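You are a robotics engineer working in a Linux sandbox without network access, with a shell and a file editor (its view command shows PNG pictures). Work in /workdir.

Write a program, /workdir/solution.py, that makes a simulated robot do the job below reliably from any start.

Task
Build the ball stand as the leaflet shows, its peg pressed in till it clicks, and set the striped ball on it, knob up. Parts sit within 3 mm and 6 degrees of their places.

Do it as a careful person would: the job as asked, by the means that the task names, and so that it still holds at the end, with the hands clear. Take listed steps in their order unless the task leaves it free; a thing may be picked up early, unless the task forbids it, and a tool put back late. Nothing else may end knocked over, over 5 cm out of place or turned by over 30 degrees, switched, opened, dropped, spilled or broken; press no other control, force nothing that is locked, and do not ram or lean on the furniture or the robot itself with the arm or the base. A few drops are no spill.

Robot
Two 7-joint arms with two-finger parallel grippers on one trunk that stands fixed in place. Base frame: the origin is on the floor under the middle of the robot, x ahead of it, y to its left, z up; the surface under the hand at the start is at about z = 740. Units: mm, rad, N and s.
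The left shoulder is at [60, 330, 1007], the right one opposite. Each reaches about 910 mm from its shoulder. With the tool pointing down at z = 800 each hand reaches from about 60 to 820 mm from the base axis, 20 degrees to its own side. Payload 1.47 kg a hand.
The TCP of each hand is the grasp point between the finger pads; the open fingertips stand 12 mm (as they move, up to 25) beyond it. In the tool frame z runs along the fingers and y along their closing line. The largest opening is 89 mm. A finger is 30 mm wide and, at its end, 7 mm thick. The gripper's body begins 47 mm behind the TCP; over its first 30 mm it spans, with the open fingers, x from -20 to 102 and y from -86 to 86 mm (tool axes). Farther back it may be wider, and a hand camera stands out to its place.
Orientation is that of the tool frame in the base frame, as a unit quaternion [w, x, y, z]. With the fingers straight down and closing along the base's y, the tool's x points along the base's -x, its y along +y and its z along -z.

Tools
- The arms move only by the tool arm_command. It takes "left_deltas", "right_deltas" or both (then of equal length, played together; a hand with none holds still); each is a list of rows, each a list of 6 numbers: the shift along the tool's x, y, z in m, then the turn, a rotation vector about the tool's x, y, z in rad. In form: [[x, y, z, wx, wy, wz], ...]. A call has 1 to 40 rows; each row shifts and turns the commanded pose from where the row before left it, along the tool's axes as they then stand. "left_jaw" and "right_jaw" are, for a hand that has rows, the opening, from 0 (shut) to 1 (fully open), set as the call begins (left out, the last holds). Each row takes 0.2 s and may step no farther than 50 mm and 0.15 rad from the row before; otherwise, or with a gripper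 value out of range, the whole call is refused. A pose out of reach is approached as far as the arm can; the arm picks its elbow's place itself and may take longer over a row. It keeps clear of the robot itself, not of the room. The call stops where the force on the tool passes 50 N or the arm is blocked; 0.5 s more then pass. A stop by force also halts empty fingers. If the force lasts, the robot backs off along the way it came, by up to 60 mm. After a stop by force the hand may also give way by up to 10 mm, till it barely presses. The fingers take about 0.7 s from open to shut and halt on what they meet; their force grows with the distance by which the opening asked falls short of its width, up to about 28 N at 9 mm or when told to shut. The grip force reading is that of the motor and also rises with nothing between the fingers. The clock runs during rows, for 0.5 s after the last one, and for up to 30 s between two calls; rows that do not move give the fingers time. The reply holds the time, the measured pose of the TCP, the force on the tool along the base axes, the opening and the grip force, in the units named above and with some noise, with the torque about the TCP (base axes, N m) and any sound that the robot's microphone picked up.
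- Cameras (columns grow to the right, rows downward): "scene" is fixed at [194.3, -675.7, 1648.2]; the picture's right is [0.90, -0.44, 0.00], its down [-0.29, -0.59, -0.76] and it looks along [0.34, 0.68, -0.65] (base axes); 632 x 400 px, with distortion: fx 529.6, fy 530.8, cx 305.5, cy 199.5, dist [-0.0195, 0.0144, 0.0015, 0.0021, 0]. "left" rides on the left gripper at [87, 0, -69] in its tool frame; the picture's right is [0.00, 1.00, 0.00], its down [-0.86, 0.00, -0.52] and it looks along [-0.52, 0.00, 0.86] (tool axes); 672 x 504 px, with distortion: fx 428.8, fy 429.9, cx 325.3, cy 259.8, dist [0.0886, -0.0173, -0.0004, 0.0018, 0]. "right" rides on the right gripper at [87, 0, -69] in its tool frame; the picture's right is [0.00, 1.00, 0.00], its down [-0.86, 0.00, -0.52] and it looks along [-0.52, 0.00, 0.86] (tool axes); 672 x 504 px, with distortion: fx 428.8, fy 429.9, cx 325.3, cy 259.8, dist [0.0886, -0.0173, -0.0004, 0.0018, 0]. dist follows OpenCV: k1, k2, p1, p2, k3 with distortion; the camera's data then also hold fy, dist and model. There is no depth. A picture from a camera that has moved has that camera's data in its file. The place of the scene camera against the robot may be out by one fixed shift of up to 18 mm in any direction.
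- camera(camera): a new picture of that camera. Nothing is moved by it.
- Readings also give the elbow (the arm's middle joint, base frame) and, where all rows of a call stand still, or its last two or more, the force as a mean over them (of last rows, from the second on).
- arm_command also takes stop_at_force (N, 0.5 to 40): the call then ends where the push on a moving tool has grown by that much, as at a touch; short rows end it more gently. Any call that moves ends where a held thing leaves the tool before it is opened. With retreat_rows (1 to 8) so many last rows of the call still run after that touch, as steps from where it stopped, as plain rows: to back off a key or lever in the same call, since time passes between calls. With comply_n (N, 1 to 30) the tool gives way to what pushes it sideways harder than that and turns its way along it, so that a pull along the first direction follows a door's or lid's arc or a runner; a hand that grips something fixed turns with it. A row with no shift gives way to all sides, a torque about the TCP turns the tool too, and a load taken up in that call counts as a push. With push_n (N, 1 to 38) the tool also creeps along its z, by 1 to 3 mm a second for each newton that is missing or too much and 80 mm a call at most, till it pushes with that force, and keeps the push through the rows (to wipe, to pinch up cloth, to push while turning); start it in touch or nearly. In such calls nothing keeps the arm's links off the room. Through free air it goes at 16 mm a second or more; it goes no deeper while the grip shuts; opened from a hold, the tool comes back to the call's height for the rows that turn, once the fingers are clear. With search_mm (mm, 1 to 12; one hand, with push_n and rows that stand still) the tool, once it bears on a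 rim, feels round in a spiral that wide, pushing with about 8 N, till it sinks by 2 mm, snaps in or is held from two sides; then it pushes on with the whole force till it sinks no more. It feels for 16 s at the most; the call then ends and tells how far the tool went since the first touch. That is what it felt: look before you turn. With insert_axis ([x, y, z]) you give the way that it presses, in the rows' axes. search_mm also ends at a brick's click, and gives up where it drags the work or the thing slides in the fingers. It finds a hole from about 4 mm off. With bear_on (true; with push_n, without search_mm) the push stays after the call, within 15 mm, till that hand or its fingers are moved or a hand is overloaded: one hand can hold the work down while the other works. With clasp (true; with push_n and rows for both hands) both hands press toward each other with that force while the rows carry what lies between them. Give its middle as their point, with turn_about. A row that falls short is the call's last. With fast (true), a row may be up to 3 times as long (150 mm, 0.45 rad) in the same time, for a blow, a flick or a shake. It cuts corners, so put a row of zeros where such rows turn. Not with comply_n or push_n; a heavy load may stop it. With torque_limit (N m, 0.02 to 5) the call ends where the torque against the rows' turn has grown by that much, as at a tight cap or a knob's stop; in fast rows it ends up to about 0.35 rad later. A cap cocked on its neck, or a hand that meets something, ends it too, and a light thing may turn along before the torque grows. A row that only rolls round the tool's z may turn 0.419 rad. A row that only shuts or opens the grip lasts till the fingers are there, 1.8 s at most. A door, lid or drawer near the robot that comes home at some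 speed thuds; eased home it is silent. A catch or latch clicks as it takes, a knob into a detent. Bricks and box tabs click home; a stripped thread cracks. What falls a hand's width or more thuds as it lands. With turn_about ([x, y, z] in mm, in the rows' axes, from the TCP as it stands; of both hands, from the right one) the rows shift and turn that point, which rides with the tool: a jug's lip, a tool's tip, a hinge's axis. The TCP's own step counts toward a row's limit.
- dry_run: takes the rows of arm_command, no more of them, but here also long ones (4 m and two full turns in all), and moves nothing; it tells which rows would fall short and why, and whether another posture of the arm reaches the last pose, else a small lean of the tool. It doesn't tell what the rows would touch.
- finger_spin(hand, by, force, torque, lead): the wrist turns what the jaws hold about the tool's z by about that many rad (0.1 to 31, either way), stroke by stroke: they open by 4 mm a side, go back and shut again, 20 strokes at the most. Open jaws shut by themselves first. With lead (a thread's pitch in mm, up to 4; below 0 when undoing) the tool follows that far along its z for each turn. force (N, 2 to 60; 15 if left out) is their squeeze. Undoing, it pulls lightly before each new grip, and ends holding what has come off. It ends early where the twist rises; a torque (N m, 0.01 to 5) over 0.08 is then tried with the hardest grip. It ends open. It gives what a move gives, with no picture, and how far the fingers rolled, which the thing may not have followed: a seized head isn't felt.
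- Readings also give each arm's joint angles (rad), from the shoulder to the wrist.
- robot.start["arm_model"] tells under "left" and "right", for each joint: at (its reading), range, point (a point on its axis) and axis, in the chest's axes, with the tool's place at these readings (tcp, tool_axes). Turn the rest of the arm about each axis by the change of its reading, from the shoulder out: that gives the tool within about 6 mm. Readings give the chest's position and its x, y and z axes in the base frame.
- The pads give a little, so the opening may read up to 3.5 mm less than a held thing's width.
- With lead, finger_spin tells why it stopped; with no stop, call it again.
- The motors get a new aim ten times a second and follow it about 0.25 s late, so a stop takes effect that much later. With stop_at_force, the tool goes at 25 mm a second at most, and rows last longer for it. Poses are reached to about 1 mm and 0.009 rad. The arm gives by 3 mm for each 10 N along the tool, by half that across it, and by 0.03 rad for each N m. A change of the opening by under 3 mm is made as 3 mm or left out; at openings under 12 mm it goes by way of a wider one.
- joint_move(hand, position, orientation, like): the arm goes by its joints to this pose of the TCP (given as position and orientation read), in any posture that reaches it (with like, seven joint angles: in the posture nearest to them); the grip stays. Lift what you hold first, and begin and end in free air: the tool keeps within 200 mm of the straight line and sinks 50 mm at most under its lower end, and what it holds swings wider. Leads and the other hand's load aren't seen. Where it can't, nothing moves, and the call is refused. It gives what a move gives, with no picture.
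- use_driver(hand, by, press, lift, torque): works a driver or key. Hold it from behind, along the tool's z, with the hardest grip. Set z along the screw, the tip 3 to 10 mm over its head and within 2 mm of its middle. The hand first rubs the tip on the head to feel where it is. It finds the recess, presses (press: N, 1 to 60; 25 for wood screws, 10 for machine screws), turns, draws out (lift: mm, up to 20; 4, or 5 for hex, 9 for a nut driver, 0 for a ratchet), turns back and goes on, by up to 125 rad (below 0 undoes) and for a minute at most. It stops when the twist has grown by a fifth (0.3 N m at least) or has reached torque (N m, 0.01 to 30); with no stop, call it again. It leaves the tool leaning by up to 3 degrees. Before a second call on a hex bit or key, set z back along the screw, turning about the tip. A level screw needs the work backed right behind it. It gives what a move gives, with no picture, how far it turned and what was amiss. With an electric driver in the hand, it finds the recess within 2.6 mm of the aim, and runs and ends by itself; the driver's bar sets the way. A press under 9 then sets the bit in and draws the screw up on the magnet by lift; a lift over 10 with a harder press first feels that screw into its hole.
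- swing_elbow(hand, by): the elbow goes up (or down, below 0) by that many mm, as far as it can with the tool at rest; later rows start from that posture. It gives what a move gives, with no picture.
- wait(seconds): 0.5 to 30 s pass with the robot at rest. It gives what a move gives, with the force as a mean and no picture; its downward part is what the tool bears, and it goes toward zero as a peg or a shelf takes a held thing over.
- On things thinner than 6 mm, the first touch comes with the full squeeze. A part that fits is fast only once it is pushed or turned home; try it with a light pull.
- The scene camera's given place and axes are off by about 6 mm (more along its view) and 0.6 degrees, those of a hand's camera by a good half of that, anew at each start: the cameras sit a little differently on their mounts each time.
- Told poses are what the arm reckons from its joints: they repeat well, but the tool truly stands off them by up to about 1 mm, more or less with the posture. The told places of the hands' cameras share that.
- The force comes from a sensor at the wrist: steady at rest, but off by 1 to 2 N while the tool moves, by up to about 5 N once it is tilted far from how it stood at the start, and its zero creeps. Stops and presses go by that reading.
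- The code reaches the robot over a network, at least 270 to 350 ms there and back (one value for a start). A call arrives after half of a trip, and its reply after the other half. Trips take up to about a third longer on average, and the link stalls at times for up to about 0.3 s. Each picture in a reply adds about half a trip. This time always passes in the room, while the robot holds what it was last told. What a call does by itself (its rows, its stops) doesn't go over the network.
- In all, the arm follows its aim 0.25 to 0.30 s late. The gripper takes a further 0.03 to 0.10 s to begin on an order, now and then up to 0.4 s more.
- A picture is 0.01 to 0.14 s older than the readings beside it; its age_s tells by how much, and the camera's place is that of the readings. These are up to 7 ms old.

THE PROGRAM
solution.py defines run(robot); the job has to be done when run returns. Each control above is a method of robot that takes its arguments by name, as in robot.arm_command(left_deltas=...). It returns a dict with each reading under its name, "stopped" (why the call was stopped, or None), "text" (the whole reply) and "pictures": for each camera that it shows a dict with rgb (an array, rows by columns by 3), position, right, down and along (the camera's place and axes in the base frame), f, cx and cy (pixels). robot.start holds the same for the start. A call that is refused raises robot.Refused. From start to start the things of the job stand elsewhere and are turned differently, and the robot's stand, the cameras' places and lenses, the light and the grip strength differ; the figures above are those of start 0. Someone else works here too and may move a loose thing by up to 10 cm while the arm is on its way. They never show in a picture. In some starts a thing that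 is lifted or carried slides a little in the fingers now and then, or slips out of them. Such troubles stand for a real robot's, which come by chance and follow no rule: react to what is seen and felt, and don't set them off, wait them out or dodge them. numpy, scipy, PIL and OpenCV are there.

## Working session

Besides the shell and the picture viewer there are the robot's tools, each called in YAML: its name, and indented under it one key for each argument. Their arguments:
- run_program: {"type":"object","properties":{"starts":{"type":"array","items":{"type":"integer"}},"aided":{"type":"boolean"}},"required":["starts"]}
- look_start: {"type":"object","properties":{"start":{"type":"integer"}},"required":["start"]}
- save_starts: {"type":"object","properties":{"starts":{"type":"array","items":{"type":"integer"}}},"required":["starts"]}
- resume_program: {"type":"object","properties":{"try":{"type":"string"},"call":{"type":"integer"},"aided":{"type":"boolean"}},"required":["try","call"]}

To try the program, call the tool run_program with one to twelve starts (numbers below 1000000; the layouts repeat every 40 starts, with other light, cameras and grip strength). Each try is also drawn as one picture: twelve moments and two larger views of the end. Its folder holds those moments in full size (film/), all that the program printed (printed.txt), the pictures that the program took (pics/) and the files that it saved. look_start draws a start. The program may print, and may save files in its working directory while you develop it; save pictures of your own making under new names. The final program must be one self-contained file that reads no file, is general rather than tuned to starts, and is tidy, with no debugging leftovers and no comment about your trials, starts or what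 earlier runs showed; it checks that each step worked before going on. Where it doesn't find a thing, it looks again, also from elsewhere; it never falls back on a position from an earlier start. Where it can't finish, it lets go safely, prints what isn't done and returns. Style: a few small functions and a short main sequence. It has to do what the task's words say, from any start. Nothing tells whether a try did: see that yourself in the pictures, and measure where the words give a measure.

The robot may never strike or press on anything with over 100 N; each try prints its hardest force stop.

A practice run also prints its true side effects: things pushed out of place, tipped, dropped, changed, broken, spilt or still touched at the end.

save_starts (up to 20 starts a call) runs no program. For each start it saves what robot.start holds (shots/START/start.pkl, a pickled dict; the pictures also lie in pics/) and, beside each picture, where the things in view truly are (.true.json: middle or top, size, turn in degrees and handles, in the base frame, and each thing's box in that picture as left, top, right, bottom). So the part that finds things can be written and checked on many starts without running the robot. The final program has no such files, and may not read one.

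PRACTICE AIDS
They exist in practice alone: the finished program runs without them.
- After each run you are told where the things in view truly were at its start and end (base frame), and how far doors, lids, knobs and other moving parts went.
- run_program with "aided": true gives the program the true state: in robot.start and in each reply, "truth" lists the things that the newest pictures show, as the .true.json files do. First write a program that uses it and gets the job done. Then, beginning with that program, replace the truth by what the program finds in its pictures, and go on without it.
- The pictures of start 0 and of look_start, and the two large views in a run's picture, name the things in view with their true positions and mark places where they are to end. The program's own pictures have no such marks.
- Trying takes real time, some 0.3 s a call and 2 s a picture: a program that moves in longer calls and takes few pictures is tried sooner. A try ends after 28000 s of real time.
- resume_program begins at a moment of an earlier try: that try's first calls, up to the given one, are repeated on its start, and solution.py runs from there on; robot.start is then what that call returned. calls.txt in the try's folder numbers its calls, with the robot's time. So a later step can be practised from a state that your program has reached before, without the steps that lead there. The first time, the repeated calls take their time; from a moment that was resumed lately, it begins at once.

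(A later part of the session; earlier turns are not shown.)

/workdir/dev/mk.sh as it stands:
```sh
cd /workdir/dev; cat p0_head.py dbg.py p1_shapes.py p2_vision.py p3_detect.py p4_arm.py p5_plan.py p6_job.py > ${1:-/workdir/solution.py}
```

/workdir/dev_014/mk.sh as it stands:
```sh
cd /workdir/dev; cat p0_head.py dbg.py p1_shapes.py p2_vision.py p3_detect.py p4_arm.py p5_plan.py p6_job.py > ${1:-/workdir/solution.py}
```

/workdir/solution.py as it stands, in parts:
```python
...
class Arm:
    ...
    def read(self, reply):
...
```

```bash
cd /workdir; cat dev/p6_job.py
```

```text
# ---------------------------------------------------------------- the work cell

class Cell:
    """The two arms and what is known of the things on the table."""

    def __init__(self, robot):
        self.arms = [Arm(robot, name) for name in ("left", "right")]
        self.things = []
        self.stand = []  # the parts that sit in their places
        self.site = None  # where the stand is built
        self.cleared = []  # the things that were put out of the way, once for each time
        self.calibrated = False

    def of(self, kind):
        return [thing for thing in self.things if thing.kind == kind]

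    def obstacles(self, *but):
        return [thing.solid for thing in self.things if thing not in but]


def travel(cell, arm, goal, **options):
    """Goes up, across over everything and down to the goal. A load is kept low, lest it fall far."""
    points = gripper_points(round(arm.opening if arm.held else WIDEST))[::3]
    if arm.held:
        points = np.r_[points, apply(arm.hold, arm.held.shape.surface)]

    def safe_level(pose):
        above_table = apply(pose, points)[:, 2].min() - TABLE
        lift = 30 - above_table if arm.held else max(130 - above_table, 0)
        while lift < 300 and room([raised(pose, lift)], points, cell.obstacles(arm.held), 28) < 28:
            lift += 10
        return pose[2, 3] + lift
    path = arm.route(goal)
    levels = maximum_filter1d([safe_level(pose) for pose in path], 3)
    arm.go(*(raised(pose, level - pose[2, 3]) for pose, level in zip(path, levels)), goal, **options)


def park(cell, arm):
    if apart(arm.pose, arm.home)[0] > 5:
        travel(cell, arm, arm.home, opening=WIDEST)
        arm.reset_posture()


# The left camera's places, with the tool's yaw and pitch; the right one's are their mirror images.
VIEWS = [((480, 340, 1140), 180, 31), ((720, 340, 1140), 180, 31), ((700, 220, 1140), 215, 40),
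         ((720, 70, 1140), 180, 31), ((480, 70, 1140), 180, 31), ((400, 170, 1090), 20, 0),
         ((590, 30, 1050), 90, 0), ((620, 400, 1050), 270, 0)]


def photograph(cell, aside):
    pictures = []
    for arm in cell.arms:
        park(cell, arm)
    for arm in cell.arms:
        for (x, y, z), yaw, pitch in VIEWS:
            facing = turn(Z, yaw * arm.side) @ turn(Y, pitch + 180)
            eye = np.array([x - aside / 2, (y + aside) * arm.side, z])
            arm.go(shift(*(eye - apply(facing, CAMERA[:3, 3]))) @ facing)
            pictures.append(arm.look())
        park(cell, arm)
    return pictures


def still_there(cell, pictures):
    """Fits the known things anew and returns those that the pictures confirm.

    Parts that the stand hides count as confirmed with it, and those it holds fast only move if plainly elsewhere.
    """
    hidden = ("peg", "post") if any(part.kind == "top ring" for part in cell.stand) else ("peg",)
    intact = cell.stand and fit(cell.stand, pictures, cell.things, ON_TABLE, (12, 6, 3, 2)) > 0.6
    for thing in cell.things:
        fast = intact and thing in cell.stand and thing.kind in HELD_FAST
        if thing.kind == "leaflet" or fast and thing.kind in hidden:
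            yield thing
        elif STILL(thing, (recheck if fast else refit)(thing, pictures, cell.things)) > 0.47:
            yield thing


def find_on_stand(cell, kind, pictures):
    """Looks for a part above the lower rail, where the search of the table does not reach."""
    heights = {"peg": (5 + PEG_TRAVEL, 5), "top ring": (74,), "ball": (116,)}.get(kind, ())
    trials = [Thing(kind, rail.pose @ shift(z=height)) for rail in cell.of("lower rail") for height in heights]
    scores = [refit(trial, pictures, cell.things) for trial in trials]
    return [trials[np.argmax(scores)]] if max(scores, default=0) > 0.6 else []


def recognise(cell, pictures):
    """Brings what is known of the things up to date with the pictures."""
    cell.things = list(still_there(cell, pictures))
    cell.stand, found = [part for part in cell.stand if part in cell.things], []
    for kind in missing(cell.things):
        thing = find(kind, pictures, cell.things + found, any_rest=cell.calibrated)
        found += [thing] if thing else []
    cell.things += found
    parts = [thing for thing in found if thing.kind not in ("ball", "leaflet")]
    if not cell.calibrated and len(parts) > 3:
        calibrate(cell.arms, parts, pictures, cell.things)
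        cell.calibrated = True
        for arm in cell.arms: LOG('mount', untwist(arm.mount) * [1, 1, 1, 57.3, 57.3, 57.3])
    settle_doubts([thing for thing in cell.things if thing not in cell.stand], pictures, cell.things)
    doubtful = [thing for thing in found if STILL(thing, refit(thing, pictures, cell.things)) < 0.5 and thing.kind != "leaflet"]
    cell.things = [thing for thing in cell.things if thing not in doubtful]
    for kind in missing(cell.things):
        cell.things += find_on_stand(cell, kind, pictures)
    for t in cell.things: LOG('THING', t.kind, P(t.pose), 'new' if t in found else '', VS(t))
    for p in pictures: SNAP(p, cell.things, 'survey', bool(missing(cell.things)) or len(_pics) > 20)


def survey(cell):
    """Looks over the whole table, and again from elsewhere if something is missing."""
    pictures = []
    for aside in (0, 60):
        pictures += photograph(cell, aside)
        recognise(cell, pictures)
        if not missing(cell.things):
            return
    lacking = [kind for kind in missing(cell.things) if kind in PINCHES]
    if lacking:
        raise Trouble("not found: " + ", ".join(lacking))


# ---------------------------------------------------------------- the leaflet's steps

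HELD_FAST = ("peg", "post", "top ring")
PEG_TRAVEL = 9  # from where the peg first sticks to its click
ENTRY = {"cross rail": 12, "peg": 10, "post": 24, "top ring": 10, "ball": 0}


def free_spots(cell, thing):
    """A few roomy places for the thing, within easy reach of both arms."""
    grid = np.stack(np.meshgrid(np.arange(380, 660, 10.0), np.arange(-330, 331, 10.0)), -1).reshape(-1, 2)
    gap = np.min([nearness(np.c_[grid, np.full(len(grid), TABLE + z)], cell.obstacles(thing), 200) for z in (5, 50)], axis=0)
    cost = np.maximum(thing.shape.radius + 70 - gap, 0) / 10 + np.linalg.norm(grid - [450, 0], axis=1) / 100
    for _ in range(3):
        spot = grid[cost.argmin()]
        cost[np.linalg.norm(grid - spot, axis=1) < 70] = np.inf
        yield spot


def ring_place(posts):
    pins = np.array([apply(post.pose, 74 * Z) for post in posts])
    spokes = (pins - pins.mean(axis=0)) @ [1, 1j, 0]
    return shift(*pins.mean(axis=0)) @ turn(Z, np.angle(np.sum(spokes ** 4), deg=True) / 4)


def nest(ring):
    """Where the upright ball sits in a ring."""
    bore, _, _, top, _, _ = ring.shape.turned[0]
    return shift(*apply(ring.pose, (top + np.sqrt(SHAPES["ball"].sphere ** 2 - bore ** 2)) * Z))


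def steps(cell):
    """The leaflet's steps after the first: the kind of part, its place and the things that carry it."""
    (lower,), (cross,), (ring,), posts = (cell.of(kind) for kind in ("lower rail", "cross rail", "top ring", "post"))
    yield "cross rail", lower.pose @ turn(Z, 90), [lower]
    yield "peg", raised(cross.pose, 5), [cross]
    for rail, side in itertools.product((lower, cross), (1, -1)):
        yield "post", rail.pose @ shift(side * NECK), [rail]
    yield "top ring", ring_place(posts), posts
    yield "ball", nest(ring), [ring]


def sits(thing, place, distance=2.5, degrees=4):
    """Whether the thing is at the place, in any of the turns that look alike."""
    spin = wrap(heading((inverse(place) @ thing.pose)[:3, 0]) * FOLDS[thing.kind]) / FOLDS[thing.kind]
    point = thing.shape.middle * (thing.kind != "ball")
    return (np.linalg.norm(apply(thing.pose, point) - apply(place, point)) < distance
            and angle(thing.pose[:3, 2], place[:3, 2]) < degrees and abs(spin) < 2 * degrees)


def take_stock(cell):
    """Notes which parts sit in the stand, and returns the steps that are still to do."""
    cell.stand, to_do = [rail for rail in cell.of("lower rail") if tilt(rail.pose) < 4], []
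    for kind, place, base in steps(cell):
        part = next((part for part in cell.of(kind) if sits(part, place)), None)
        if part and all(thing in cell.stand for thing in base):
            part.pose = place if kind in HELD_FAST else part.pose
            cell.stand.append(part)
        else:
            to_do.append((kind, place, base))
    return to_do


# ---------------------------------------------------------------- choosing the next move

def lying_on(cell, thing):
    """The loose parts that the thing would meet if it were lifted."""
    def meets(other):
        outside = thing.surface[nearness(thing.surface, [other.solid], 1) > -2]
        return nearness(outside + np.arange(6, 130, 8)[:, None, None] * Z, [other.solid], 1).min(initial=1) < -2
    return [other for other in cell.things if other.kind in PINCHES and other is not thing and meets(other)]


def in_the_way(cell, part):
    """The loose parts that lie on this one or keep the gripper from it, the likeliest first."""
    def frees(thing):
        return any(moves(cell.arms, part, Target([part.pose]), cell.obstacles(part, thing)))
    near = {thing: np.linalg.norm(thing.middle - part.middle) for thing in cell.things
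            if thing.kind in PINCHES and thing is not part}
    return lying_on(cell, part) or sorted((t for t in near if near[t] < 220), key=lambda t: (not frees(t), near[t]))


def stopovers(cell, thing):
    """Targets at which the thing can be let go for a while: for the ball a ring first, then the table."""
    if thing.kind == "ball":
        rings = [ring for ring in cell.stand if ring.kind == "top ring"] + cell.of("cork ring")
        for slant, ring in itertools.product(range(0, 81, 20), rings):
            yield Target([nest(ring) @ turn(Z, yaw) @ turn(Y, slant) for yaw in range(0, 360 if slant else 1, 30)], [ring])
    rests = RESTS[thing.kind] + [ON_END] * ("rail" in thing.kind)
    for rest, spot in itertools.product(rests, list(free_spots(cell, thing))):
        poses = [on_table(*spot, yaw) @ rest for yaw in range(0, 360, 45)]
        yield Target([pose for pose in poses
                      if nearness(apply(pose, thing.shape.surface), cell.obstacles(thing)).min() > 8])


def awry(kind, pose):
    """How far a thing is from upright. A rail on its side is farther than one on its end."""
    return tilt(pose) + 30 * abs(pose[2, 1]) * ("rail" in kind)


def narrowed(target, test):
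    return Target([pose for pose in target.poses if test(pose)], target.base)


def options(cell, kind, target):
    """Things and targets that would further a step, the most direct first."""
    stand = cell.stand if kind != "lower rail" else []
    parts = [part for part in cell.of(kind) if part not in stand]
    intruders = [thing for thing in lying_on(cell, Thing(kind, target.poses[0])) if thing not in [*parts, *target.base]]
    intruders = [thing for thing in intruders if thing not in stand or thing.pose[2, 3] > TABLE + 30]
    free = [part for part in parts if not intruders and not lying_on(cell, part)]
    for part in free:
        yield part, target
    for part in free:
        def leads_on(pose):
            return any(moves(cell.arms, Thing(kind, pose), target, cell.obstacles(part)))
        for stopover in stopovers(cell, part):
            if stopover.poses and any(moves(cell.arms, part, stopover, cell.obstacles(part))):
                yield part, narrowed(stopover, leads_on)
    for part in free:
        for stopover in stopovers(cell, part):
            yield part, narrowed(stopover, lambda pose: awry(kind, pose) < awry(kind, part.pose) - 20)
    for thing in intruders or [thing for part in parts for thing in in_the_way(cell, part) if thing not in stand]:
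        for stopover in stopovers(cell, thing) if cell.cleared.count(thing) < 2 and not lying_on(cell, thing) else []:
            yield thing, narrowed(stopover, lambda pose: np.linalg.norm((pose - thing.pose)[:3, 3]) > 50)


def plan(cell, kind, target):
    for thing, goal in options(cell, kind, target):
        for move in itertools.islice(moves(cell.arms, thing, goal, cell.obstacles(thing)), 6 if goal.poses else 0):
            LOGMOVE(move)
            if within_reach(move):
                return move
    return None


# ---------------------------------------------------------------- handling

PADS = shift(z=15)  # where things are pinched, in the tool frame
NUDGES = [(0, 0), (0, 0), (-1, 0), (1, 0), (0, 0.8), (0, -0.8), (-2, 0), (2, 0)]  # along the tool's x and y, try by try


def track(cell, group, picture, leeway, reaches=(12, 6, 3, 2), least=0.3, frame=None):
    """Follows things in a near picture, unless it shows too little of them."""
    before = [t.pose for t in group]; score = -1.0
    if edge_count(sightings(group, [picture], cell.things)) > 40:
        score = fit(group, [picture], cell.things, leeway, reaches, frame)
        LOG('track', [t.kind for t in group], float(score), D(before[0], group[0].pose), VS(group[0]))
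        if score < least:
            SNAP(picture, cell.things, 'not there')
            raise Trouble(f"the {group[0].kind} is not where it should be")


def take(cell, move):
    arm, thing, grasp = move.arm, move.thing, move.grasp
    thing.pose, leeway = move.pick, FREE if thing.kind == "ball" else ON_TABLE
    travel(cell, arm, backed(thing.pose @ grasp.pose, HOVER), opening=grasp.width + SLACK)
    for distances in ((45,), (6, 0)):
        picture = arm.look()
        track(cell, [thing], picture, leeway, least=0.45)
        SNAP(picture, cell.things, 'hover')
        for distance in distances:
            arm.go(backed(thing.pose @ grasp.pose, distance), stop_at_force=8)
    move.pick = thing.pose
    picture = arm.look()
    track(cell, [thing], picture, leeway, (6, 3, 2))
    SNAP(picture, cell.things, 'before')
    if apart(arm.pose, thing.pose @ grasp.pose)[0] > 4:
        raise Trouble(f"the fingers did not get round the {thing.kind}")
    arm.grip(0)
    if abs(arm.opening - grasp.width) > 3.5:
        raise Trouble(f"the fingers did not close on the {thing.kind}")
    picture = arm.look()
    miss = untwist(inverse(arm.pose) @ thing.pose @ grasp.pose)
    thing.pose = arm.pose @ twist(miss * [1, 0, 1, 0, 1, 0]) @ inverse(grasp.pose)
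    track(cell, [thing], picture, leeway if thing.kind in ("ball", "top ring") else SLIDING, (6, 3, 2), 0)
    track(cell, [thing], picture, ACROSS_PADS, (6, 3, 2), 0, arm.pose @ PADS)
    SNAP(picture, cell.things, 'gripped')
    arm.held, arm.hold = thing, inverse(arm.pose) @ thing.pose
    LOG('hold', untwist(arm.hold @ grasp.pose) * [1, 1, 1, 57.3, 57.3, 57.3])
    arm.go(raised(arm.pose, 30))
    DROP(cell, arm, thing)


def check_hold(cell, move, picture):
    """Finds how the part sits in the fingers by now: it may have sagged and swung between the pads."""
    arm, thing, start = move.arm, move.thing, move.thing.pose
    down = -(arm.pose + move.pick @ move.grasp.pose)[2]
    frame = arm.pose @ PADS @ turn(Y, heading((down[2], down[0])))
    leeway, gain = (FREE, 0.04) if thing.kind == "top ring" else (ALONG_PADS, 0.1)
    for pitch, sag in itertools.product((0, -7, 7, -15, 15), (0, 3, 6)):
        slid = frame @ shift(z=sag) @ turn(Y, pitch) @ inverse(frame) @ start
        score = adopt(thing, slid, [picture], cell.things, leeway, frame, 0.3, gain)
        if score > 0.62:
            break
    track(cell, [thing], picture, ACROSS_PADS, (3, 2), 0, arm.pose @ PADS)
    arm.hold = inverse(arm.pose) @ thing.pose
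    LOG('held', float(score), VS(thing))
    if score < 0.35:
        SNAP(picture, cell.things, 'slid')
        raise Trouble(f"the {thing.kind} has slid in the fingers")


def take_aim(cell, move):
    """Looks at the part in the fingers and at the things that will carry it."""
    picture, base = move.arm.look(), move.target.base
    if edge_count(sightings([move.thing], [picture], cell.things)) > 40:
        check_hold(cell, move, picture)
    if base:
        track(cell, cell.stand if base[0] in cell.stand else base, picture, ON_TABLE)
    if base and "rail" in base[0].kind:
        track(cell, base, picture, ON_TABLE, (3, 2), 0)
    SNAP(picture, cell.things, 'aim')


def deliver(cell, move):
    """Carries the part to its target and lowers it until it is home, with new aim if it sticks.
    Returns its place."""
    arm, target = move.arm, move.target
    anchor = target.base[0] if target.base else Thing("table", np.eye(4))
    relative = inverse(anchor.pose) @ move.place

    def tool(height, nudge=(0, 0)):
        return raised(anchor.pose @ relative @ inverse(arm.hold), height) @ shift(*nudge)
    travel(cell, arm, tool(target.entry + 35))
    take_aim(cell, move)
    for attempt, nudge in enumerate(NUDGES):
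        arm.go(tool(target.entry + 10), stop_at_force=15)
        take_aim(cell, move)
        for height in (6, 2.5):
            arm.go(tool(target.entry + height, nudge), stop_at_force=15)
        left = arm.bear_down(tool(0, nudge), 10 if target.entry else 4)
        LOG('SEAT', move.thing.kind, attempt, float(left), D(tool(0), arm.pose))
        if left < (target.entry / 2 + 1 if target.entry else 3 + 2 * attempt):
            if left > 2.2 and target.entry and move.thing.kind != "peg":
                arm.bear_down(tool(0), 22)
            return anchor.pose @ relative
        arm.go(raised(arm.pose, max(target.entry + 8 - left, 5)))
    raise Trouble(f"the {move.thing.kind} does not go into its place")


def put_back(cell, move):
    arm, tool = move.arm, move.pick @ inverse(move.arm.hold)
    with contextlib.suppress(Trouble):
        travel(cell, arm, raised(tool, 25))
    if arm.held:
        arm.play(arm.route(raised(arm.pose, TABLE - 8 - move.thing.surface[:, 2].min()))[1:], stop_at_force=4)
    if apart(arm.pose, tool)[0] < 4:
        move.thing.pose = move.pick


def release(move):
    move.arm.held = None
    move.arm.grip(move.grasp.width + SLACK)
    move.arm.go(backed(move.arm.pose, HOVER))


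def transfer(cell, move):
    """Takes a thing to its target and sees that it stays there. After a setback, the hand is left empty."""
    thing = move.thing
    cell.stand = [part for part in cell.stand if part is not thing]
    try:
        take(cell, move)
        place = deliver(cell, move)
    except Trouble:
        move.grasp.cost += 1
        if move.arm.held:
            put_back(cell, move)
        raise
    finally:
        release(move)
    picture, thing.pose = move.arm.look(), place
    if move.target.final and move.target.base:
        track(cell, [*cell.stand, thing], picture, ON_TABLE)
    fast = move.target.final and thing.kind in HELD_FAST
    track(cell, [thing], picture, FREE if thing.kind == "ball" else FIXED if fast else ON_TABLE, least=0.45)
    LOG('RESULT', thing.kind, D(place, thing.pose), VS(thing))
    SNAP(picture, cell.things, 'after')
    park(cell, move.arm)


def press_peg(cell, peg, cross):
    """Presses the peg home with the shut fingers."""
    def tool(yaw, height):
        return tool_pose(apply(cross.pose, (5 + peg.shape.high[2] + fingertip(0) + height) * Z), yaw)
    arm, yaw = min(itertools.product(cell.arms, range(0, 360, 30)), key=lambda way:
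                   way[0].strain(tool(way[1], 0)) + crowding(tool(way[1], 0), 0, cell.obstacles(peg)))
    travel(cell, arm, tool(yaw, 60), opening=0)
    picture = arm.look()
    track(cell, [*cell.stand, peg], picture, ON_TABLE)
    arm.go(tool(yaw, 20), stop_at_force=15)
    left = arm.bear_down(tool(yaw, 0), 28)
    LOG('PRESS', float(left))
    peg.pose = raised(cross.pose, 5 + left * (abs(left) > 2.5))
    arm.go(raised(arm.pose, 60))
    picture = arm.look()
    track(cell, [*cell.stand, peg], picture, ON_TABLE)
    SNAP(picture, cell.things, 'pressed')
    park(cell, arm)
    if abs(left) > 2.5:
        raise Trouble("the peg did not click home")


def raking_poses(centre, bearing):
    """Poses of the shut fingers just above the table, beside a ball and at this bearing from it."""
    for radius, spin, way, lean in itertools.product((66, 70, 74), (0, 180), range(0, 360, 15), range(0, 50, 5)):
        tip = apply(on_table(*centre[:2], bearing), radius * X)
        pose = tool_pose(tip, bearing + spin, np.radians(lean) * turn(Z, way)[:3, 0])
        yield radius, raised(backed(pose, fingertip(0)), 4 + 15 * abs(pose[2, 0]) + 7 * abs(pose[2, 1]))


def swing_knob(cell, ball):
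    """Rakes the knob of a tipped ball round toward the nearer arm, which can then grasp it."""
    centre, facing = ball.pose[:3, 3], heading(ball.pose[:3, 2])
    arm = min(cell.arms, key=lambda arm: np.linalg.norm(arm.shoulder - centre))
    sweep, poses = np.clip(wrap(heading(arm.shoulder - centre) - facing), -60, 60), []
    for bearing in facing + np.linspace(-26, abs(sweep) - 12, 8) * np.sign(sweep):
        obstacles = cell.obstacles(ball) + [(SHAPES["sphere"], ball.pose) if poses else ball.solid]
        ranked = sorted(((arm.strain(pose) + radius / 3 + (apart(pose, poses[-1])[1] / 10 if poses else 0), pose)
                         for radius, pose in raking_poses(centre, bearing)), key=lambda entry: entry[0])
        pose = next((pose for cost, pose in ranked if cost < np.inf and crowding(pose, 0, obstacles) < np.inf), None)
        if pose is None or poses and apart(pose, poses[-1])[1] > 45:
            break
        poses.append(pose)
    for p in poses: LOG('SWING', facing, P(p), np.linalg.norm((p @ shift(z=24.5))[:2, 3] - centre[:2]))
    if len(poses) > 3 and arm.reaches(backed(poses[0], HOVER), *poses):
        travel(cell, arm, backed(poses[0], HOVER), opening=0)
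        picture = arm.look()
        track(cell, [ball], picture, FREE)
        SNAP(picture, cell.things, 'swing')
        poses = [shift(*(ball.pose[:2, 3] - centre[:2])) @ pose for pose in poses]
        arm.go(poses[0], stop_at_force=8)
        arm.play(arm.route(*poses)[1:], stop_at_force=8)
        arm.go(raised(backed(arm.pose, HOVER), 20))


# ---------------------------------------------------------------- the job

def advance(cell, kind, target):
    """Makes one move that brings a part of this kind nearer to its target."""
    move, (ball,) = plan(cell, kind, target), cell.of("ball")
    if not move:
        if tilt(ball.pose) > 100:
            swing_knob(cell, ball)
        raise Trouble(f"no grasp brings the {kind} to its place as things lie")
    transfer(cell, move)
    if move.thing.kind != kind or move.thing.kind == "post" and not move.target.final:
        cell.cleared.append(move.thing)


def work_on(cell, kind, place, base):
    """Takes the next action toward one of the leaflet's steps; the lower rail is laid out before all others."""
    (lower,), (peg,) = cell.of("lower rail"), cell.of("peg")
    astray = cell.site is None or np.linalg.norm(lower.pose[:2, 3] - cell.site) > 25
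    if not cell.stand or kind == "cross rail" and astray:
        cell.site = next(free_spots(cell, lower))
        advance(cell, "lower rail", Target([on_table(*cell.site, yaw) for yaw in (45, -45)], final=True))
    elif kind == "peg" and sits(peg, raised(place, PEG_TRAVEL), PEG_TRAVEL, 15):
        press_peg(cell, peg, base[0])
    else:
        advance(cell, kind, Target([raised(place, PEG_TRAVEL * (kind == "peg"))], base, ENTRY[kind], final=True))


def give_up(cell, robot, to_do):
    with contextlib.suppress(Trouble, robot.Refused):
        for arm in cell.arms:
            park(cell, arm)
    print("Not done:", ", ".join(kind for kind, _, _ in to_do) or "the check of all the steps")


def run(robot):
    """Works through the steps. The whole table is looked over first, last, and after each setback."""
    cell, to_do, setbacks = Cell(robot), [], 0
    SETUP(robot)
    for _ in range(60):
        try:
            if setbacks or not to_do:
                survey(cell)
                to_do = take_stock(cell)
                if not to_do:
                    return print("The stand is built and the ball sits on it.")
            work_on(cell, *to_do[0])
            to_do, setbacks = take_stock(cell), 0
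        except (Trouble, robot.Refused) as trouble:
            LOG('TROUBLE', trouble)
            print(f"Setback: {trouble}.")
            setbacks += 1
        if setbacks > 5 or OVERTIME():
            break
    give_up(cell, robot, to_do)
```

```bash
cd /workdir; sh dev/mk.sh; python -c "import ast;ast.parse(open('solution.py').read())"; wc -l solution.py; ls runs | tail -8; df -h . | tail -1
```

```text
1506 solution.py
014_start34
014_start9
015_start0
015_start13
015_start18
015_start2
015_start20
015_start5
/dev/vda        252G  4.4G   77G   6% /
```

run_program:
  starts: [42,58,53,56,49,40]
  aided: true

```text
start 42: the program ran to its end; ended at 681 s after 316 calls; force stops 0; side effects: none; picture: runs/016_start42/film.png
truly, at the start (base frame, mm): lower rail middle [561.0, -73.0, 752.0], turned -92.0 degrees; cross rail middle [445.0, -89.0, 752.0], turned -5.0 degrees; slotted post middle [475.0, -24.0, 782.0], turned 1.0 degrees; slotted post middle [539.0, 34.0, 782.0], turned -113.0 degrees; slotted post middle [657.0, 107.0, 782.0], turned -101.0 degrees; slotted post middle [619.0, 35.0, 782.0], turned -38.0 degrees; top ring middle [811.0, -189.0, 745.0], turned -157.0 degrees; striped ball middle [809.0, -183.0, 799.0], turned -52.0 degrees; locking peg middle [422.0, -159.0, 748.0], turned -15.0 degrees; peg block middle [525.0, -255.0, 752.0], turned -90.0 degrees; cork ring middle [575.0, -415.0, 747.0], turned -90.0 degrees
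truly, at the end (base frame, mm): lower rail middle [402.0, 121.0, 752.0], turned 45.0 degrees; cross rail middle [402.0, 121.0, 752.0], turned 135.0 degrees; slotted post middle [364.0, 159.0, 782.0], turned -45.0 degrees; slotted post middle [440.0, 159.0, 782.0], turned 46.0 degrees; slotted post middle [440.0, 83.0, 782.0], turned -45.0 degrees; top ring middle [403.0, 121.0, 819.0], turned -135.0 degrees; striped ball middle [403.0, 121.0, 869.0], turned -42.0 degrees; peg block middle [525.0, -255.0, 752.0], turned -90.0 degrees
The stand is built and the ball sits on it.

start 58: the program ran to its end; ended at 921 s after 406 calls; force stops 0; side effects: none; picture: runs/016_start58/film.png
truly, at the start (base frame, mm): lower rail middle [622.0, 31.0, 752.0], turned -106.0 degrees; cross rail middle [499.0, 224.0, 752.0], turned 90.0 degrees; slotted post middle [543.0, 135.0, 782.0], turned -29.0 degrees; slotted post middle [645.0, 332.0, 782.0], turned -67.0 degrees; slotted post middle [703.0, 210.0, 782.0], turned -126.0 degrees; slotted post middle [552.0, 222.0, 782.0], turned 18.0 degrees; top ring middle [655.0, -152.0, 745.0], turned -83.0 degrees; striped ball middle [869.0, -48.0, 801.0], turned 112.0 degrees; locking peg middle [742.0, -11.0, 748.0], turned 166.0 degrees; peg block middle [525.0, -105.0, 752.0], turned -90.0 degrees; cork ring middle [575.0, -265.0, 747.0], turned -90.0 degrees
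truly, at the end (base frame, mm): lower rail middle [399.0, 26.0, 752.0], turned -46.0 degrees; cross rail middle [398.0, 26.0, 752.0], turned -136.0 degrees; slotted post middle [437.0, 63.0, 782.0], turned 44.0 degrees; slotted post middle [362.0, 65.0, 782.0], turned -46.0 degrees; slotted post middle [436.0, -13.0, 782.0], turned -47.0 degrees; top ring middle [399.0, 26.0, 819.0], turned -47.0 degrees; striped ball middle [399.0, 27.0, 869.0], turned 68.0 degrees; cork ring middle [575.0, -265.0, 747.0], turned -90.0 degrees
Setback: the cross rail slipped out of the fingers.
Setback: the post slipped out of the fingers.
The stand is built and the ball sits on it.

start 53: the program ran to its end; ended at 815 s after 360 calls; force stops 0; side effects: none; picture: runs/016_start53/film.png
truly, at the start (base frame, mm): lower rail middle [690.0, 25.0, 752.0], turned 40.0 degrees; cross rail middle [434.0, 239.0, 752.0], turned -56.0 degrees; slotted post middle [603.0, 139.0, 782.0], turned -1.0 degrees; slotted post middle [558.0, 160.0, 782.0], turned -58.0 degrees; slotted post middle [704.0, 161.0, 782.0], turned -97.0 degrees; slotted post middle [613.0, 263.0, 782.0], turned 21.0 degrees; top ring middle [835.0, -220.0, 745.0], turned 35.0 degrees; striped ball middle [828.0, -418.0, 781.0], turned 161.0 degrees; locking peg middle [512.0, 113.0, 748.0], turned -44.0 degrees; peg block middle [525.0, -155.0, 752.0], turned -90.0 degrees; cork ring middle [575.0, -315.0, 747.0], turned -90.0 degrees
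truly, at the end (base frame, mm): lower rail middle [411.0, -10.0, 752.0], turned 46.0 degrees; cross rail middle [411.0, -10.0, 752.0], turned -44.0 degrees; slotted post middle [373.0, -48.0, 782.0], turned -134.0 degrees; slotted post middle [449.0, 29.0, 782.0], turned 46.0 degrees; slotted post middle [450.0, -47.0, 782.0], turned -44.0 degrees; slotted post middle [372.0, 28.0, 782.0], turned -44.0 degrees; top ring middle [410.0, -10.0, 819.0], turned 46.0 degrees; cork ring middle [575.0, -315.0, 747.0], turned -90.0 degrees; peg block middle [525.0, -155.0, 752.0], turned -90.0 degrees
Setback: no grasp brings the ball to its place as things lie.
The stand is built and the ball sits on it.

start 56: the program ran to its end; ended at 1624 s after 655 calls; force stops 0; side effects: none; picture: runs/016_start56/film.png
truly, at the start (base frame, mm): lower rail middle [572.0, -17.0, 752.0], turned 146.0 degrees; cross rail middle [645.0, 96.0, 752.0], turned 161.0 degrees; slotted post middle [656.0, 160.0, 782.0], turned -31.0 degrees; slotted post middle [651.0, 217.0, 782.0], turned -93.0 degrees; slotted post middle [740.0, 193.0, 782.0], turned -99.0 degrees; slotted post middle [609.0, 227.0, 782.0], turned 38.0 degrees; top ring middle [873.0, -186.0, 745.0], turned 0.0 degrees; striped ball middle [741.0, -166.0, 801.0], turned 17.0 degrees; locking peg middle [542.0, -104.0, 748.0], turned -147.0 degrees; peg block middle [625.0, -155.0, 752.0], turned -90.0 degrees; cork ring middle [675.0, -315.0, 747.0], turned -90.0 degrees
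truly, at the end (base frame, mm): lower rail middle [428.0, 9.0, 752.0], turned -134.0 degrees; cross rail middle [428.0, 9.0, 752.0], turned 136.0 degrees; slotted post middle [593.0, -5.0, 782.0], turned -136.0 degrees; slotted post middle [390.0, 46.0, 782.0], turned -44.0 degrees; slotted post middle [466.0, 48.0, 782.0], turned 46.0 degrees; slotted post middle [391.0, -30.0, 782.0], turned -134.0 degrees; top ring middle [873.0, -186.0, 745.0], turned 0.0 degrees; striped ball middle [741.0, -166.0, 801.0], turned 17.0 degrees; locking peg middle [428.0, 9.0, 762.0], turned 128.0 degrees; cork ring middle [675.0, -315.0, 747.0], turned -90.0 degrees
Setback: the lower rail slipped out of the fingers.
Setback: the lower rail is not where it should be.
Setback: the peg slipped out of the fingers.
Setback: the post slipped out of the fingers.
Setback: the post has slid in the fingers.
Setback: the post is not where it should be.
Setback: the post is not where it should be.
Setback: the post is not where it should be.
Setback: the post is not where it should be.
Setback: the post is not where it should be.
Not done: post, top ring, ball

start 49: the program ran to its end; ended at 1553 s after 678 calls; force stops 0; side effects: none; picture: runs/016_start49/film.png
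truly, at the start (base frame, mm): lower rail middle [503.0, 24.0, 752.0], turned 96.0 degrees; cross rail middle [550.0, 204.0, 752.0], turned 95.0 degrees; slotted post middle [662.0, 104.0, 782.0], turned -17.0 degrees; slotted post middle [495.0, 275.0, 782.0], turned -81.0 degrees; slotted post middle [614.0, 237.0, 782.0], turned -103.0 degrees; slotted post middle [728.0, 285.0, 782.0], turned 4.0 degrees; top ring middle [733.0, -14.0, 745.0], turned -104.0 degrees; striped ball middle [645.0, -191.0, 783.0], turned -33.0 degrees; locking peg middle [616.0, 0.0, 748.0], turned 1.0 degrees; peg block middle [575.0, -105.0, 752.0], turned -90.0 degrees; cork ring middle [625.0, -265.0, 747.0], turned -90.0 degrees
truly, at the end (base frame, mm): lower rail middle [434.0, 10.0, 752.0], turned -134.0 degrees; cross rail middle [434.0, 10.0, 752.0], turned -44.0 degrees; slotted post middle [395.0, 48.0, 782.0], turned -45.0 degrees; slotted post middle [472.0, -28.0, 782.0], turned -44.0 degrees; slotted post middle [471.0, 49.0, 782.0], turned 46.0 degrees; top ring middle [434.0, 10.0, 819.0], turned -44.0 degrees; striped ball middle [434.0, 10.0, 869.0], turned -126.0 degrees; cork ring middle [625.0, -265.0, 747.0], turned -90.0 degrees
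Setback: the lower rail is not where it should be.
Setback: the peg slipped out of the fingers.
Setback: the post slipped out of the fingers.
Setback: no grasp brings the post to its place as things lie.
The stand is built and the ball sits on it.

start 40: the program ran to its end; ended at 839 s after 384 calls; force stops 0; side effects: none; picture: runs/016_start40/film.png
truly, at the start (base frame, mm): lower rail middle [616.0, 132.0, 752.0], turned 19.0 degrees; cross rail middle [487.0, 150.0, 752.0], turned 78.0 degrees; slotted post middle [593.0, 197.0, 782.0], turned 15.0 degrees; slotted post middle [438.0, 300.0, 782.0], turned -117.0 degrees; slotted post middle [642.0, 213.0, 782.0], turned -109.0 degrees; slotted post middle [510.0, 322.0, 782.0], turned 32.0 degrees; top ring middle [676.0, -31.0, 745.0], turned -166.0 degrees; striped ball middle [633.0, -163.0, 801.0], turned 1.0 degrees; locking peg middle [811.0, -45.0, 748.0], turned -109.0 degrees; leaflet middle [895.0, 300.0, 873.0], turned -84.0 degrees
truly, at the end (base frame, mm): lower rail middle [382.0, -222.0, 752.0], turned -135.0 degrees; cross rail middle [382.0, -222.0, 752.0], turned 135.0 degrees; slotted post middle [420.0, -261.0, 782.0], turned 135.0 degrees; slotted post middle [344.0, -260.0, 782.0], turned 45.0 degrees; top ring middle [382.0, -223.0, 819.0], turned -135.0 degrees; striped ball middle [382.0, -222.0, 869.0], turned 2.0 degrees
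Setback: the post slipped out of the fingers.
The stand is built and the ball sits on it.
```

```bash
cd /workdir; grep -v '  call\|picture\|find ' runs/016_start56/log.txt | grep -n 'TROUBLE\|MOVE' | cut -c1-200
```

```text
43: 386 MOVE lower rail left final cost 0.0 [573. -15. 740.] tilt 0 lean 0 -> [430.  10. 740.] tilt 0 lean 0
71: 413 TROUBLE the lower rail slipped out of the fingers
113: 536 MOVE lower rail right final cost 0.0 [571. -16. 740.] tilt 0 lean 0 -> [430.  10. 740.] tilt 0 lean 0
116: 560 TROUBLE the lower rail is not where it should be
158: 672 MOVE lower rail left final cost 0.5 [665. -37. 740.] tilt 0 lean 10 -> [430.  10. 740.] tilt 0 lean 10
188: 738 MOVE cross rail left final cost 4.0 [646.  98. 740.] tilt 0 lean 10 -> [430.  11. 740.] tilt 0 lean 10
209: 782 MOVE peg left final cost 15.8 [557. -93. 748.] tilt 90 lean 50 -> [429.  10. 754.] tilt 0 lean 40
237: 803 TROUBLE the peg slipped out of the fingers
277: 894 MOVE peg right final cost 15.8 [563. -90. 748.] tilt 90 lean 50 -> [428.  10. 754.] tilt 0 lean 40
301: 976 MOVE post left final cost 0.0 [657. 162. 740.] tilt 0 lean 0 -> [391. -28. 740.] tilt 0 lean 0
329: 993 TROUBLE the post slipped out of the fingers
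369:1090 MOVE post left final cost 1.1 [609. 229. 740.] tilt 0 lean 0 -> [391. -28. 740.] tilt 0 lean 0
390:1151 MOVE post left final cost 3.0 [740. 195. 740.] tilt 0 lean 0 -> [467.  48. 740.] tilt 0 lean 0
417:1209 MOVE post left final cost 0.0 [652. 219. 740.] tilt 0 lean 0 -> [390.  49. 740.] tilt 0 lean 0
438:1257 MOVE post left stop cost 15.5 [585. 165. 749.] tilt 90 lean 30 -> [600.   0. 740.] tilt 0 lean 60
454:1301 MOVE post left final cost 0.0 [602.   1. 740.] tilt 0 lean 0 -> [468. -27. 740.] tilt 0 lean 0
478:1333 TROUBLE the post has slid in the fingers
511:1414 MOVE post left final cost 0.5 [594.  -4. 760.] tilt 0 lean 10 -> [468. -27. 740.] tilt 0 lean 10
513:1429 TROUBLE the post is not where it should be
546:1507 MOVE post left final cost 0.5 [594.  -4. 760.] tilt 0 lean 10 -> [468. -27. 740.] tilt 0 lean 10
548:1519 TROUBLE the post is not where it should be
581:1599 MOVE post left final cost 1.0 [594.  -4. 760.] tilt 0 lean 0 -> [468. -28. 740.] tilt 0 lean 0
584:1616 TROUBLE the post is not where it should be
617:1701 MOVE post left final cost 1.0 [594.  -4. 760.] tilt 0 lean 0 -> [468. -28. 740.] tilt 0 lean 0
619:1715 TROUBLE the post is not where it should be
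652:1800 MOVE post left final cost 1.0 [594.  -4. 760.] tilt 0 lean 10 -> [468. -27. 740.] tilt 0 lean 10
654:1817 TROUBLE the post is not where it should be
```

```bash
cd /workdir; cat dev/lg.sh; awk '$1>=1285 && $1<=1435' runs/016_start56/log.txt | grep -v 'picture' | cut -c1-220
```

```text
# usage: lg.sh run from to [extra-exclude]
awk -v a=$2 -v b=$3 '$1>=a && $1<=b' /workdir/runs/$1/log.txt | grep -v "picture\| find ${4:+\\|$4}" | cut -c1-${W:-190}
1287   call l 1022.4 [585.5 -15.4 815.2] err [ 0.6  0.3 -0.3 -0.1  0.3 -0.2] F [0.2, -0.9, -1.5] open 18.0 27.7 15  
1289 adopt post 0.78 0.81 0.89 [-0.16  0.02  0.82  0.04 -0.1   0.04]
1289 track ['post'] 0.78 [-0.    0.02  0.    0.03 -0.    0.1 ] | vs truth [ 1.8  2.  -0.5] yaw 0.1 tilt 0.4/0.0
1289 held 0.78 | vs truth [ 1.8  2.  -0.5] yaw 0.1 tilt 0.4/0.0
1290   call l 1024.5 [585.4 -15.4 810.9] err [ 0.3  0.3 -0.2 -0.4  0.1  0. ] F [0.2, -0.8, -1.6] open 18.0 28.2 15  
1291   call l 1025.8 [585.3 -15.  807.1] err [ 0.1 -0.1  0.1 -0.4  0.1  0. ] F [0.3, -0.8, -1.5] open 18.0 27.7 15  
1293   call l 1027.7 [585.8 -15.1 804.3] err [ 8.2  0.3 -4.2 -0.4  0.2 -0. ] F [0.3, -0.8, -1.2] open 18.0 28.3 4 stopped in row 5 (left hand): touch 
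1293 SEAT post 0 -0.27 [-0.02  0.35  0.52 -0.39  0.18 -0.02]
1295   call l 1029.8 [585.8 -15.1 804.3] err [-0.   0.   0.  -0.4  0.1  0. ] F [0.3, -0.8, -1.5] open 34.1 0.1   
1296   call l 1031.5 [535.5 -63.8 843.6] err [-0.3 -0.9 -0.3  0.   0.1 -0. ] F [0.3, -0.8, -1.6] open 34.1 0.1   
1297 track ['post'] 0.89 [ 1.76 -1.04  0.   -0.    0.    0.97] | vs truth [3.  2.5 0. ] yaw 1.0 tilt 0.0/0.0
1297 RESULT post [ 1.76 -1.04  0.   -0.    0.    0.97] | vs truth [3.  2.5 0. ] yaw 1.0 tilt 0.0/0.0
1300   call l 1037.1 [ 429.5  479.7 1027.7] err [-0.5  0.3  2.3 -0.1  0.4  0.1] F [0.6, -0.2, -0.5] open 88.8 0.0   
1301 MOVE post left final cost 0.0 [602.   1. 740.] tilt 0 lean 0 -> [468. -27. 740.] tilt 0 lean 0
1305   call l 1044.3 [602.    0.5 895.7] err [-0.   0.  -0.7  0.  -0.  -0. ] F [0.6, -0.2, -0.4] open 34.1 0.0   
1306 track ['post'] 0.9 [-1.72  0.98  0.   -0.   -0.   -1.22] | vs truth [1.1 1.9 0. ] yaw -0.2 tilt 0.0/0.0
1308   call l 1047.6 [599.    0.5 860.9] err [-0.4 -1.1 -0.8  0.2  0.1 -0.3] F [0.8, -0.2, -0.3] open 34.1 0.1 8  
1309 track ['post'] 0.88 [-0.1   0.03  0.   -0.   -0.   -0.08] | vs truth [1.  1.9 0. ] yaw -0.3 tilt 0.0/0.0
1311   call l 1051.1 [599.9   0.  821.2] err [-0.  -0.2 -0.2 -0.  -0.   0.2] F [0.6, -0.2, -0.4] open 34.1 0.1 8  
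1311   call l 1052.5 [599.8  -0.4 814.9] err [-0.4  0.   0.1  0.1  0.   0.2] F [0.7, -0.4, -0.4] open 34.1 0.0 8  
1313 track ['post'] 0.86 [-0.57  0.08  0.   -0.   -0.    0.06] | vs truth [0.5 1.6 0. ] yaw -0.3 tilt 0.0/0.0
1315   call l 1055.3 [599.9  -0.4 815.2] err [-0.1  0.1 -0.2 -0.  -0.   0.2] F [0.7, -0.3, -0.3] open 18.0 28.3   
1316 track ['post'] 0.68 [ 0.08 -0.05  0.   -0.   -0.   -0.  ] | vs truth [0.6 1.6 0. ] yaw -0.5 tilt 0.2/0.0
1316 track ['post'] 0.79 [-0.   -0.2   0.   -0.46 -0.    0.01] | vs truth [0.6 1.7 0. ] yaw -0.5 tilt 0.3/0.0
1316 hold [-0.2  -0.35 -0.04 -0.46  0.04 -0.01]
1317   call l 1057.4 [599.6  -0.6 845.8] err [-0.4  0.1 -0.8  0.  -0.  -0. ] F [0.6, -0.3, -0.5] open 17.5 0.0   
1321   call l 1061.4 [469.1 -29.1 874.1] err [ 1.7  0.6 -0.1 -0.2  0.3 -0.3] F [0.6, -0.4, -0.6] open 7.9 28.3   
1322 adopt post 0.19 0.24 0.77 [-0.55 -0.37 -0.29 -0.18  0.54  0.  ]
1322 adopt post 0.19 0.25 3.51 [-0.58 -0.39 -3.33 -0.2   0.54  0.  ]
1323 adopt post 0.19 0.25 6.32 [-0.63 -0.42 -6.15 -0.24  0.55  0.  ]
1323 adopt post 0.19 0.23 7.06 [-6.87  0.33  0.75  0.21  6.56  0.06]
1323 adopt post 0.19 0.23 7.13 [-6.52  0.26 -1.75  0.15  6.2   0.06]
1323 adopt post 0.19 0.24 10.48 [-7.35  0.29 -6.26  0.19  7.13  0.07]
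1323 adopt post 0.19 0.27 7.6 [ 7.37 -1.23  0.32 -0.55 -6.98 -0.05]
1323 adopt post 0.19 0.27 8.69 [ 7.78 -1.31 -2.2  -0.59 -7.39 -0.05]
1323 adopt post 0.19 0.26 10.09 [ 7.93 -1.35 -4.69 -0.61 -7.53 -0.05]
1323 adopt post 0.19 0.21 14.27 [-13.87   1.04   1.91   0.51  13.43   0.17]
1324 adopt post 0.19 0.22 15.39 [-14.49   1.03  -1.98   0.5   14.22   0.17]
1324 adopt post 0.19 0.23 14.63 [-13.29   0.91  -3.45   0.46  12.92   0.16]
1324 adopt post 0.19 0.29 15.9 [ 15.4   -1.9    2.26  -0.97 -14.89  -0.05]
1324 adopt post 0.29 0.3 2.69 [-0.19 -0.03 -2.48 -0.05 -0.47  0.  ]
1324 adopt post 0.29 0.28 6.04 [-0.13 -0.06 -5.61 -0.07 -1.16 -0.  ]
1324 track ['post'] 0.38 [ 0.02 -0.79  0.07 -1.68 -0.    0.44] 
1324 held 0.29 
1330   call l 1068.6 [604.1   0.3 844.8] err [-2.2  1.2 -5.4 -0.5 -0.5 -0. ] F [0.1, -0.1, 7.0] open 7.9 27.9   
1331   call l 1070.0 [604.7  -0.2 844.6] err [-10.2  -1.  -37.   -0.1   0.2   0. ] F [0.7, 0.4, 0.6] open 7.9 27.7 4 stopped in row 1 (left hand): touch 
1332   call l 1072.1 [604.7  -0.2 844.6] err [-0.   0.   0.  -0.1  0.2  0. ] F [0.6, 0.0, -0.2] open 34.1 0.0   
1333   call l 1073.8 [622.1  12.1 921.6] err [ 0.  -0.1  0.1  0.  -0.  -0. ] F [0.8, 0.1, -0.3] open 34.1 0.1   
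1333 TROUBLE the post has slid in the fingers
1335   call l 1078.0 [ 429.1  480.6 1028.9] err [-0.9 -0.6  1.1  0.1 -0.  -0.3] F [0.6, -0.3, -0.5] open 88.3 0.0   
1337   call l 1081.5 [ 440.3  340.4 1035.7] err [-1.  -0.4 -0.5 -0.  -0.2  0.5] F [0.0, -0.6, -1.0] open 88.3 0.1   
1340   call l 1084.6 [ 681.2  339.2 1034.4] err [-0.8  0.8  1.  -0.2 -0.1  0.4] F [0.1, -0.6, -1.0] open 88.3 0.0   
1342   call l 1088.0 [ 681.   207.3 1031. ] err [-0.8 -0.5 -0.7 -0.2 -0.2  0.2] F [0.4, -0.8, -1.2] open 88.3 0.0   
1346   call l 1091.4 [ 680.6   69.2 1035.3] err [-0.9  0.8 -0.1 -0.1 -0.2  0.6] F [0.2, -0.4, -0.6] open 88.3 0.0   
1348   call l 1094.4 [ 441.    70.2 1036.1] err [-0.2 -0.2 -0.5 -0.  -0.1  0.4] F [0.4, -0.4, -0.9] open 88.3 0.2   
1353   call l 1101.3 [ 480.2  197.7 1020.4] err [ 1.9 -1.4  0.1  0.3  0.1  0.2] F [0.5, -0.3, -0.3] open 88.3 0.1   
1356   call l 1105.1 [587.9 115.9 980.8] err [ 0.9  2.1 -0.3 -0.1  0.1  0.2] F [0.8, -0.1, -0.5] open 88.3 0.0   
1361   call l 1111.8 [617.1 311.8 980.9] err [-1.4 -2.9 -0.4  0.4 -0.4  0.4] F [0.7, -0.3, -0.4] open 88.3 0.0   
1365   call l 1116.6 [ 430.9  479.8 1029.1] err [ 0.9  0.2  0.9 -0.6 -0.2  0.5] F [0.6, -0.3, -0.4] open 88.3 0.0   
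1367   call r 1120.9 [ 441.  -340.4 1035.5] err [-0.4  0.4 -0.   0.1 -0.3  0.1] F [0.8, -0.1, 0.7] open 88.8 0.1   
1370   call r 1123.8 [ 681.2 -340.2 1034.6] err [-0.8  0.2  0.9  0.1 -0.2  0.2] F [0.9, -0.1, 0.9] open 88.8 0.0   
1373   call r 1127.2 [ 682.6 -207.1 1030.6] err [-0.1 -0.6  0.3  0.2  0.1 -0.1] F [0.9, -0.1, 0.8] open 88.8 0.1   
1376   call r 1130.6 [ 681.1  -69.7 1035.4] err [-0.4 -0.3  0.1  0.   0.3  0. ] F [0.9, -0.2, 0.8] open 88.8 0.1   
1378   call r 1133.5 [ 440.5  -70.  1035.2] err [-1.   0.  -0.   0.1  0.2  0.1] F [1.2, -0.2, 0.6] open 88.8 0.1   
1384   call r 1140.5 [ 480.8 -200.4 1020.4] err [ 0.4 -0.9  0.1  0.2 -0.2 -0.1] F [0.8, -0.2, 0.9] open 88.8 0.1   
1387   call r 1144.3 [ 588.7 -117.2  979.7] err [-0.4 -1.3  0.8  0.  -0.3 -0.2] F [0.9, -0.2, 0.7] open 88.8 0.1   
1393   call r 1151.3 [ 619.6 -314.7  981.9] err [ 1.5  0.4 -1.4  0.1  0.5 -0.1] F [1.0, 0.1, 0.6] open 88.8 0.0   
1398   call r 1156.2 [ 428.5 -480.6 1031.9] err [-1.5  0.6 -1.9 -0.5  0.2 -0.3] F [1.1, -0.2, 0.7] open 88.8 0.1   
1404 still ball 0.81 | vs truth [ 0.8  0.6 -0. ] yaw -17.0 tilt 0.3/0.0
1406 adopt top ring 0.86 0.86 0.44 [-0.03  0.    0.06  0.08  0.31  0.02]
1406 still top ring 0.86 | vs truth [ 1.3  1.4 -0. ] yaw 0.1 tilt 0.0/0.0
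1407 adopt cross rail 0.83 0.84 0.71 [ 0.05  0.01 -0.52 -0.13 -0.12  0.04]
1407 still cross rail 0.83 | vs truth [ 0.9  1.2 -0. ] yaw -0.1 tilt 0.0/0.0
1408 adopt block 0.9 0.9 0.34 [ 0.05  0.08 -0.17  0.25 -0.1   0.01]
1408 still block 0.9 | vs truth [ 0.7  0.9 -0. ] yaw 0.1 tilt 0.0/0.0
1409 adopt cork ring 0.92 0.92 0.22 [-0.03  0.05  0.07  0.2   0.1  -0.  ]
1409 still cork ring 0.92 | vs truth [0.6 0.6 0. ] yaw -0.5 tilt 0.0/0.0
1409 adopt post 0.81 0.83 1.15 [ 0.37 -0.12 -0.97 -0.04  0.11  0.61]
1409 still post 0.81 | vs truth [ 0.9  1.8 -0. ] yaw 0.0 tilt 0.0/0.0
1410 adopt post 0.75 0.77 0.81 [-0.5  -0.43 -0.35 -0.31  0.4  -0.21]
1410 still post 0.75 | vs truth [ 0.8  1.5 -0. ] yaw 0.0 tilt 0.0/0.0
1410 adopt post 0.63 0.66 2.91 [ 0.55  0.77 -2.57  0.75 -0.46  0.93]
1410 still post 0.63 | vs truth [ 0.1  1.8 -0. ] yaw 0.1 tilt 0.0/0.0
1412 adopt lower rail 0.86 0.87 0.89 [-0.02 -0.44 -0.28 -1.22  0.09 -0.16]
1412 still lower rail 0.86 | vs truth [ 1.5  1.6 -0. ] yaw 0.3 tilt 0.0/0.0
1413 adopt post 0.42 0.52 10.26 [  0.23   0.24 -10.14   0.36  -0.34  -0.04]
1413 still post 0.52 | vs truth [ 1.2  1.5 20.4] yaw -0.4 tilt 0.2/0.0
1414 adopt post 0.52 0.49 18.01 [ 0.03 -0.   -0.    0.    0.   89.89]
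1414 THING leaflet [830.62 262.54 740.  ] yaw -7.9 tilt 27.0  | vs truth [-26.2   5.3  -0.9] yaw 0.1 tilt 27.0/0.0
1414 THING ball [ 741.2  -165.37  787.97] yaw -0.0 tilt 0.3  | vs truth [ 0.8  0.6 -0. ] yaw -17.0 tilt 0.3/0.0
1414 THING top ring [ 874.25 -184.57  739.99] yaw 0.1 tilt 0.0  | vs truth [ 1.3  1.4 -0. ] yaw 0.1 tilt 0.0/0.0
1414 THING cross rail [428.91  10.23 739.98] yaw 135.9 tilt 0.0  | vs truth [ 0.9  1.2 -0. ] yaw -0.1 tilt 0.0/0.0
1414 THING block [ 625.67 -154.12  740.  ] yaw 0.1 tilt 0.0  | vs truth [ 0.7  0.9 -0. ] yaw 0.1 tilt 0.0/0.0
1414 THING cork ring [ 675.58 -314.42  740.01] yaw -0.5 tilt 0.0  | vs truth [0.6 0.6 0. ] yaw -0.5 tilt 0.0/0.0
1414 THING post [391.87 -28.24 739.99] yaw -134.0 tilt 0.0  | vs truth [ 0.9  1.8 -0. ] yaw 0.0 tilt 0.0/0.0
1414 THING post [466.84  49.5  740.  ] yaw -134.0 tilt 0.0  | vs truth [ 0.8  1.5 -0. ] yaw 0.0 tilt 0.0/0.0
1414 THING post [390.05  47.82 740.  ] yaw 136.1 tilt 0.0  | vs truth [ 0.1  1.8 -0. ] yaw 0.1 tilt 0.0/0.0
1414 THING lower rail [429.49  10.59 739.99] yaw -133.7 tilt 0.0  | vs truth [ 1.5  1.6 -0. ] yaw 0.3 tilt 0.0/0.0
1414 THING peg [428.98  10.4  744.99] yaw 136.1 tilt 0.0  | vs truth [1.  1.4 0.1] yaw 8.1 tilt 0.0/0.0
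1414 THING post [594.33  -3.62 760.41] yaw 43.6 tilt 0.2  | vs truth [ 1.2  1.5 20.4] yaw -0.4 tilt 0.2/0.0
1414 MOVE post left final cost 0.5 [594.  -4. 760.] tilt 0 lean 10 -> [468. -27. 740.] tilt 0 lean 10
1425   call l 1178.5 [581.6 -14.3 912.7] err [-0.6 -0.4  1.2  0.4 -0.   0.1] F [0.5, -0.6, -0.4] open 33.6 0.1   
1426 track ['post'] 0.42 [ 0.49  0.51  0.   -0.    0.02 -5.13] | vs truth [ 1.2  2.2 20.4] yaw -5.6 tilt 0.2/0.0
1428   call l 1181.2 [581.5 -12.7 912.9] err [-0.2 -0.7  0.7  0.4 -0.   0.1] F [0.4, -0.6, -0.4] open 33.6 0.0   
1429   call l 1182.9 [571.9 -22.5 991.7] err [0.2 0.2 0.  0.  0.  0. ] F [0.5, -0.6, -0.5] open 33.6 0.0   
1429 TROUBLE the post is not where it should be
1431   call l 1187.2 [ 431.1  479.8 1030.5] err [ 1.1  0.2 -0.5 -0.2 -0.2  0.1] F [0.6, -0.5, -0.3] open 88.3 0.1   
1433   call l 1190.6 [ 441.9  340.4 1036.7] err [ 1.  -0.4 -0.6 -0.  -0.2 -0.1] F [-0.1, -0.5, -0.4] open 88.3 0.0   
```

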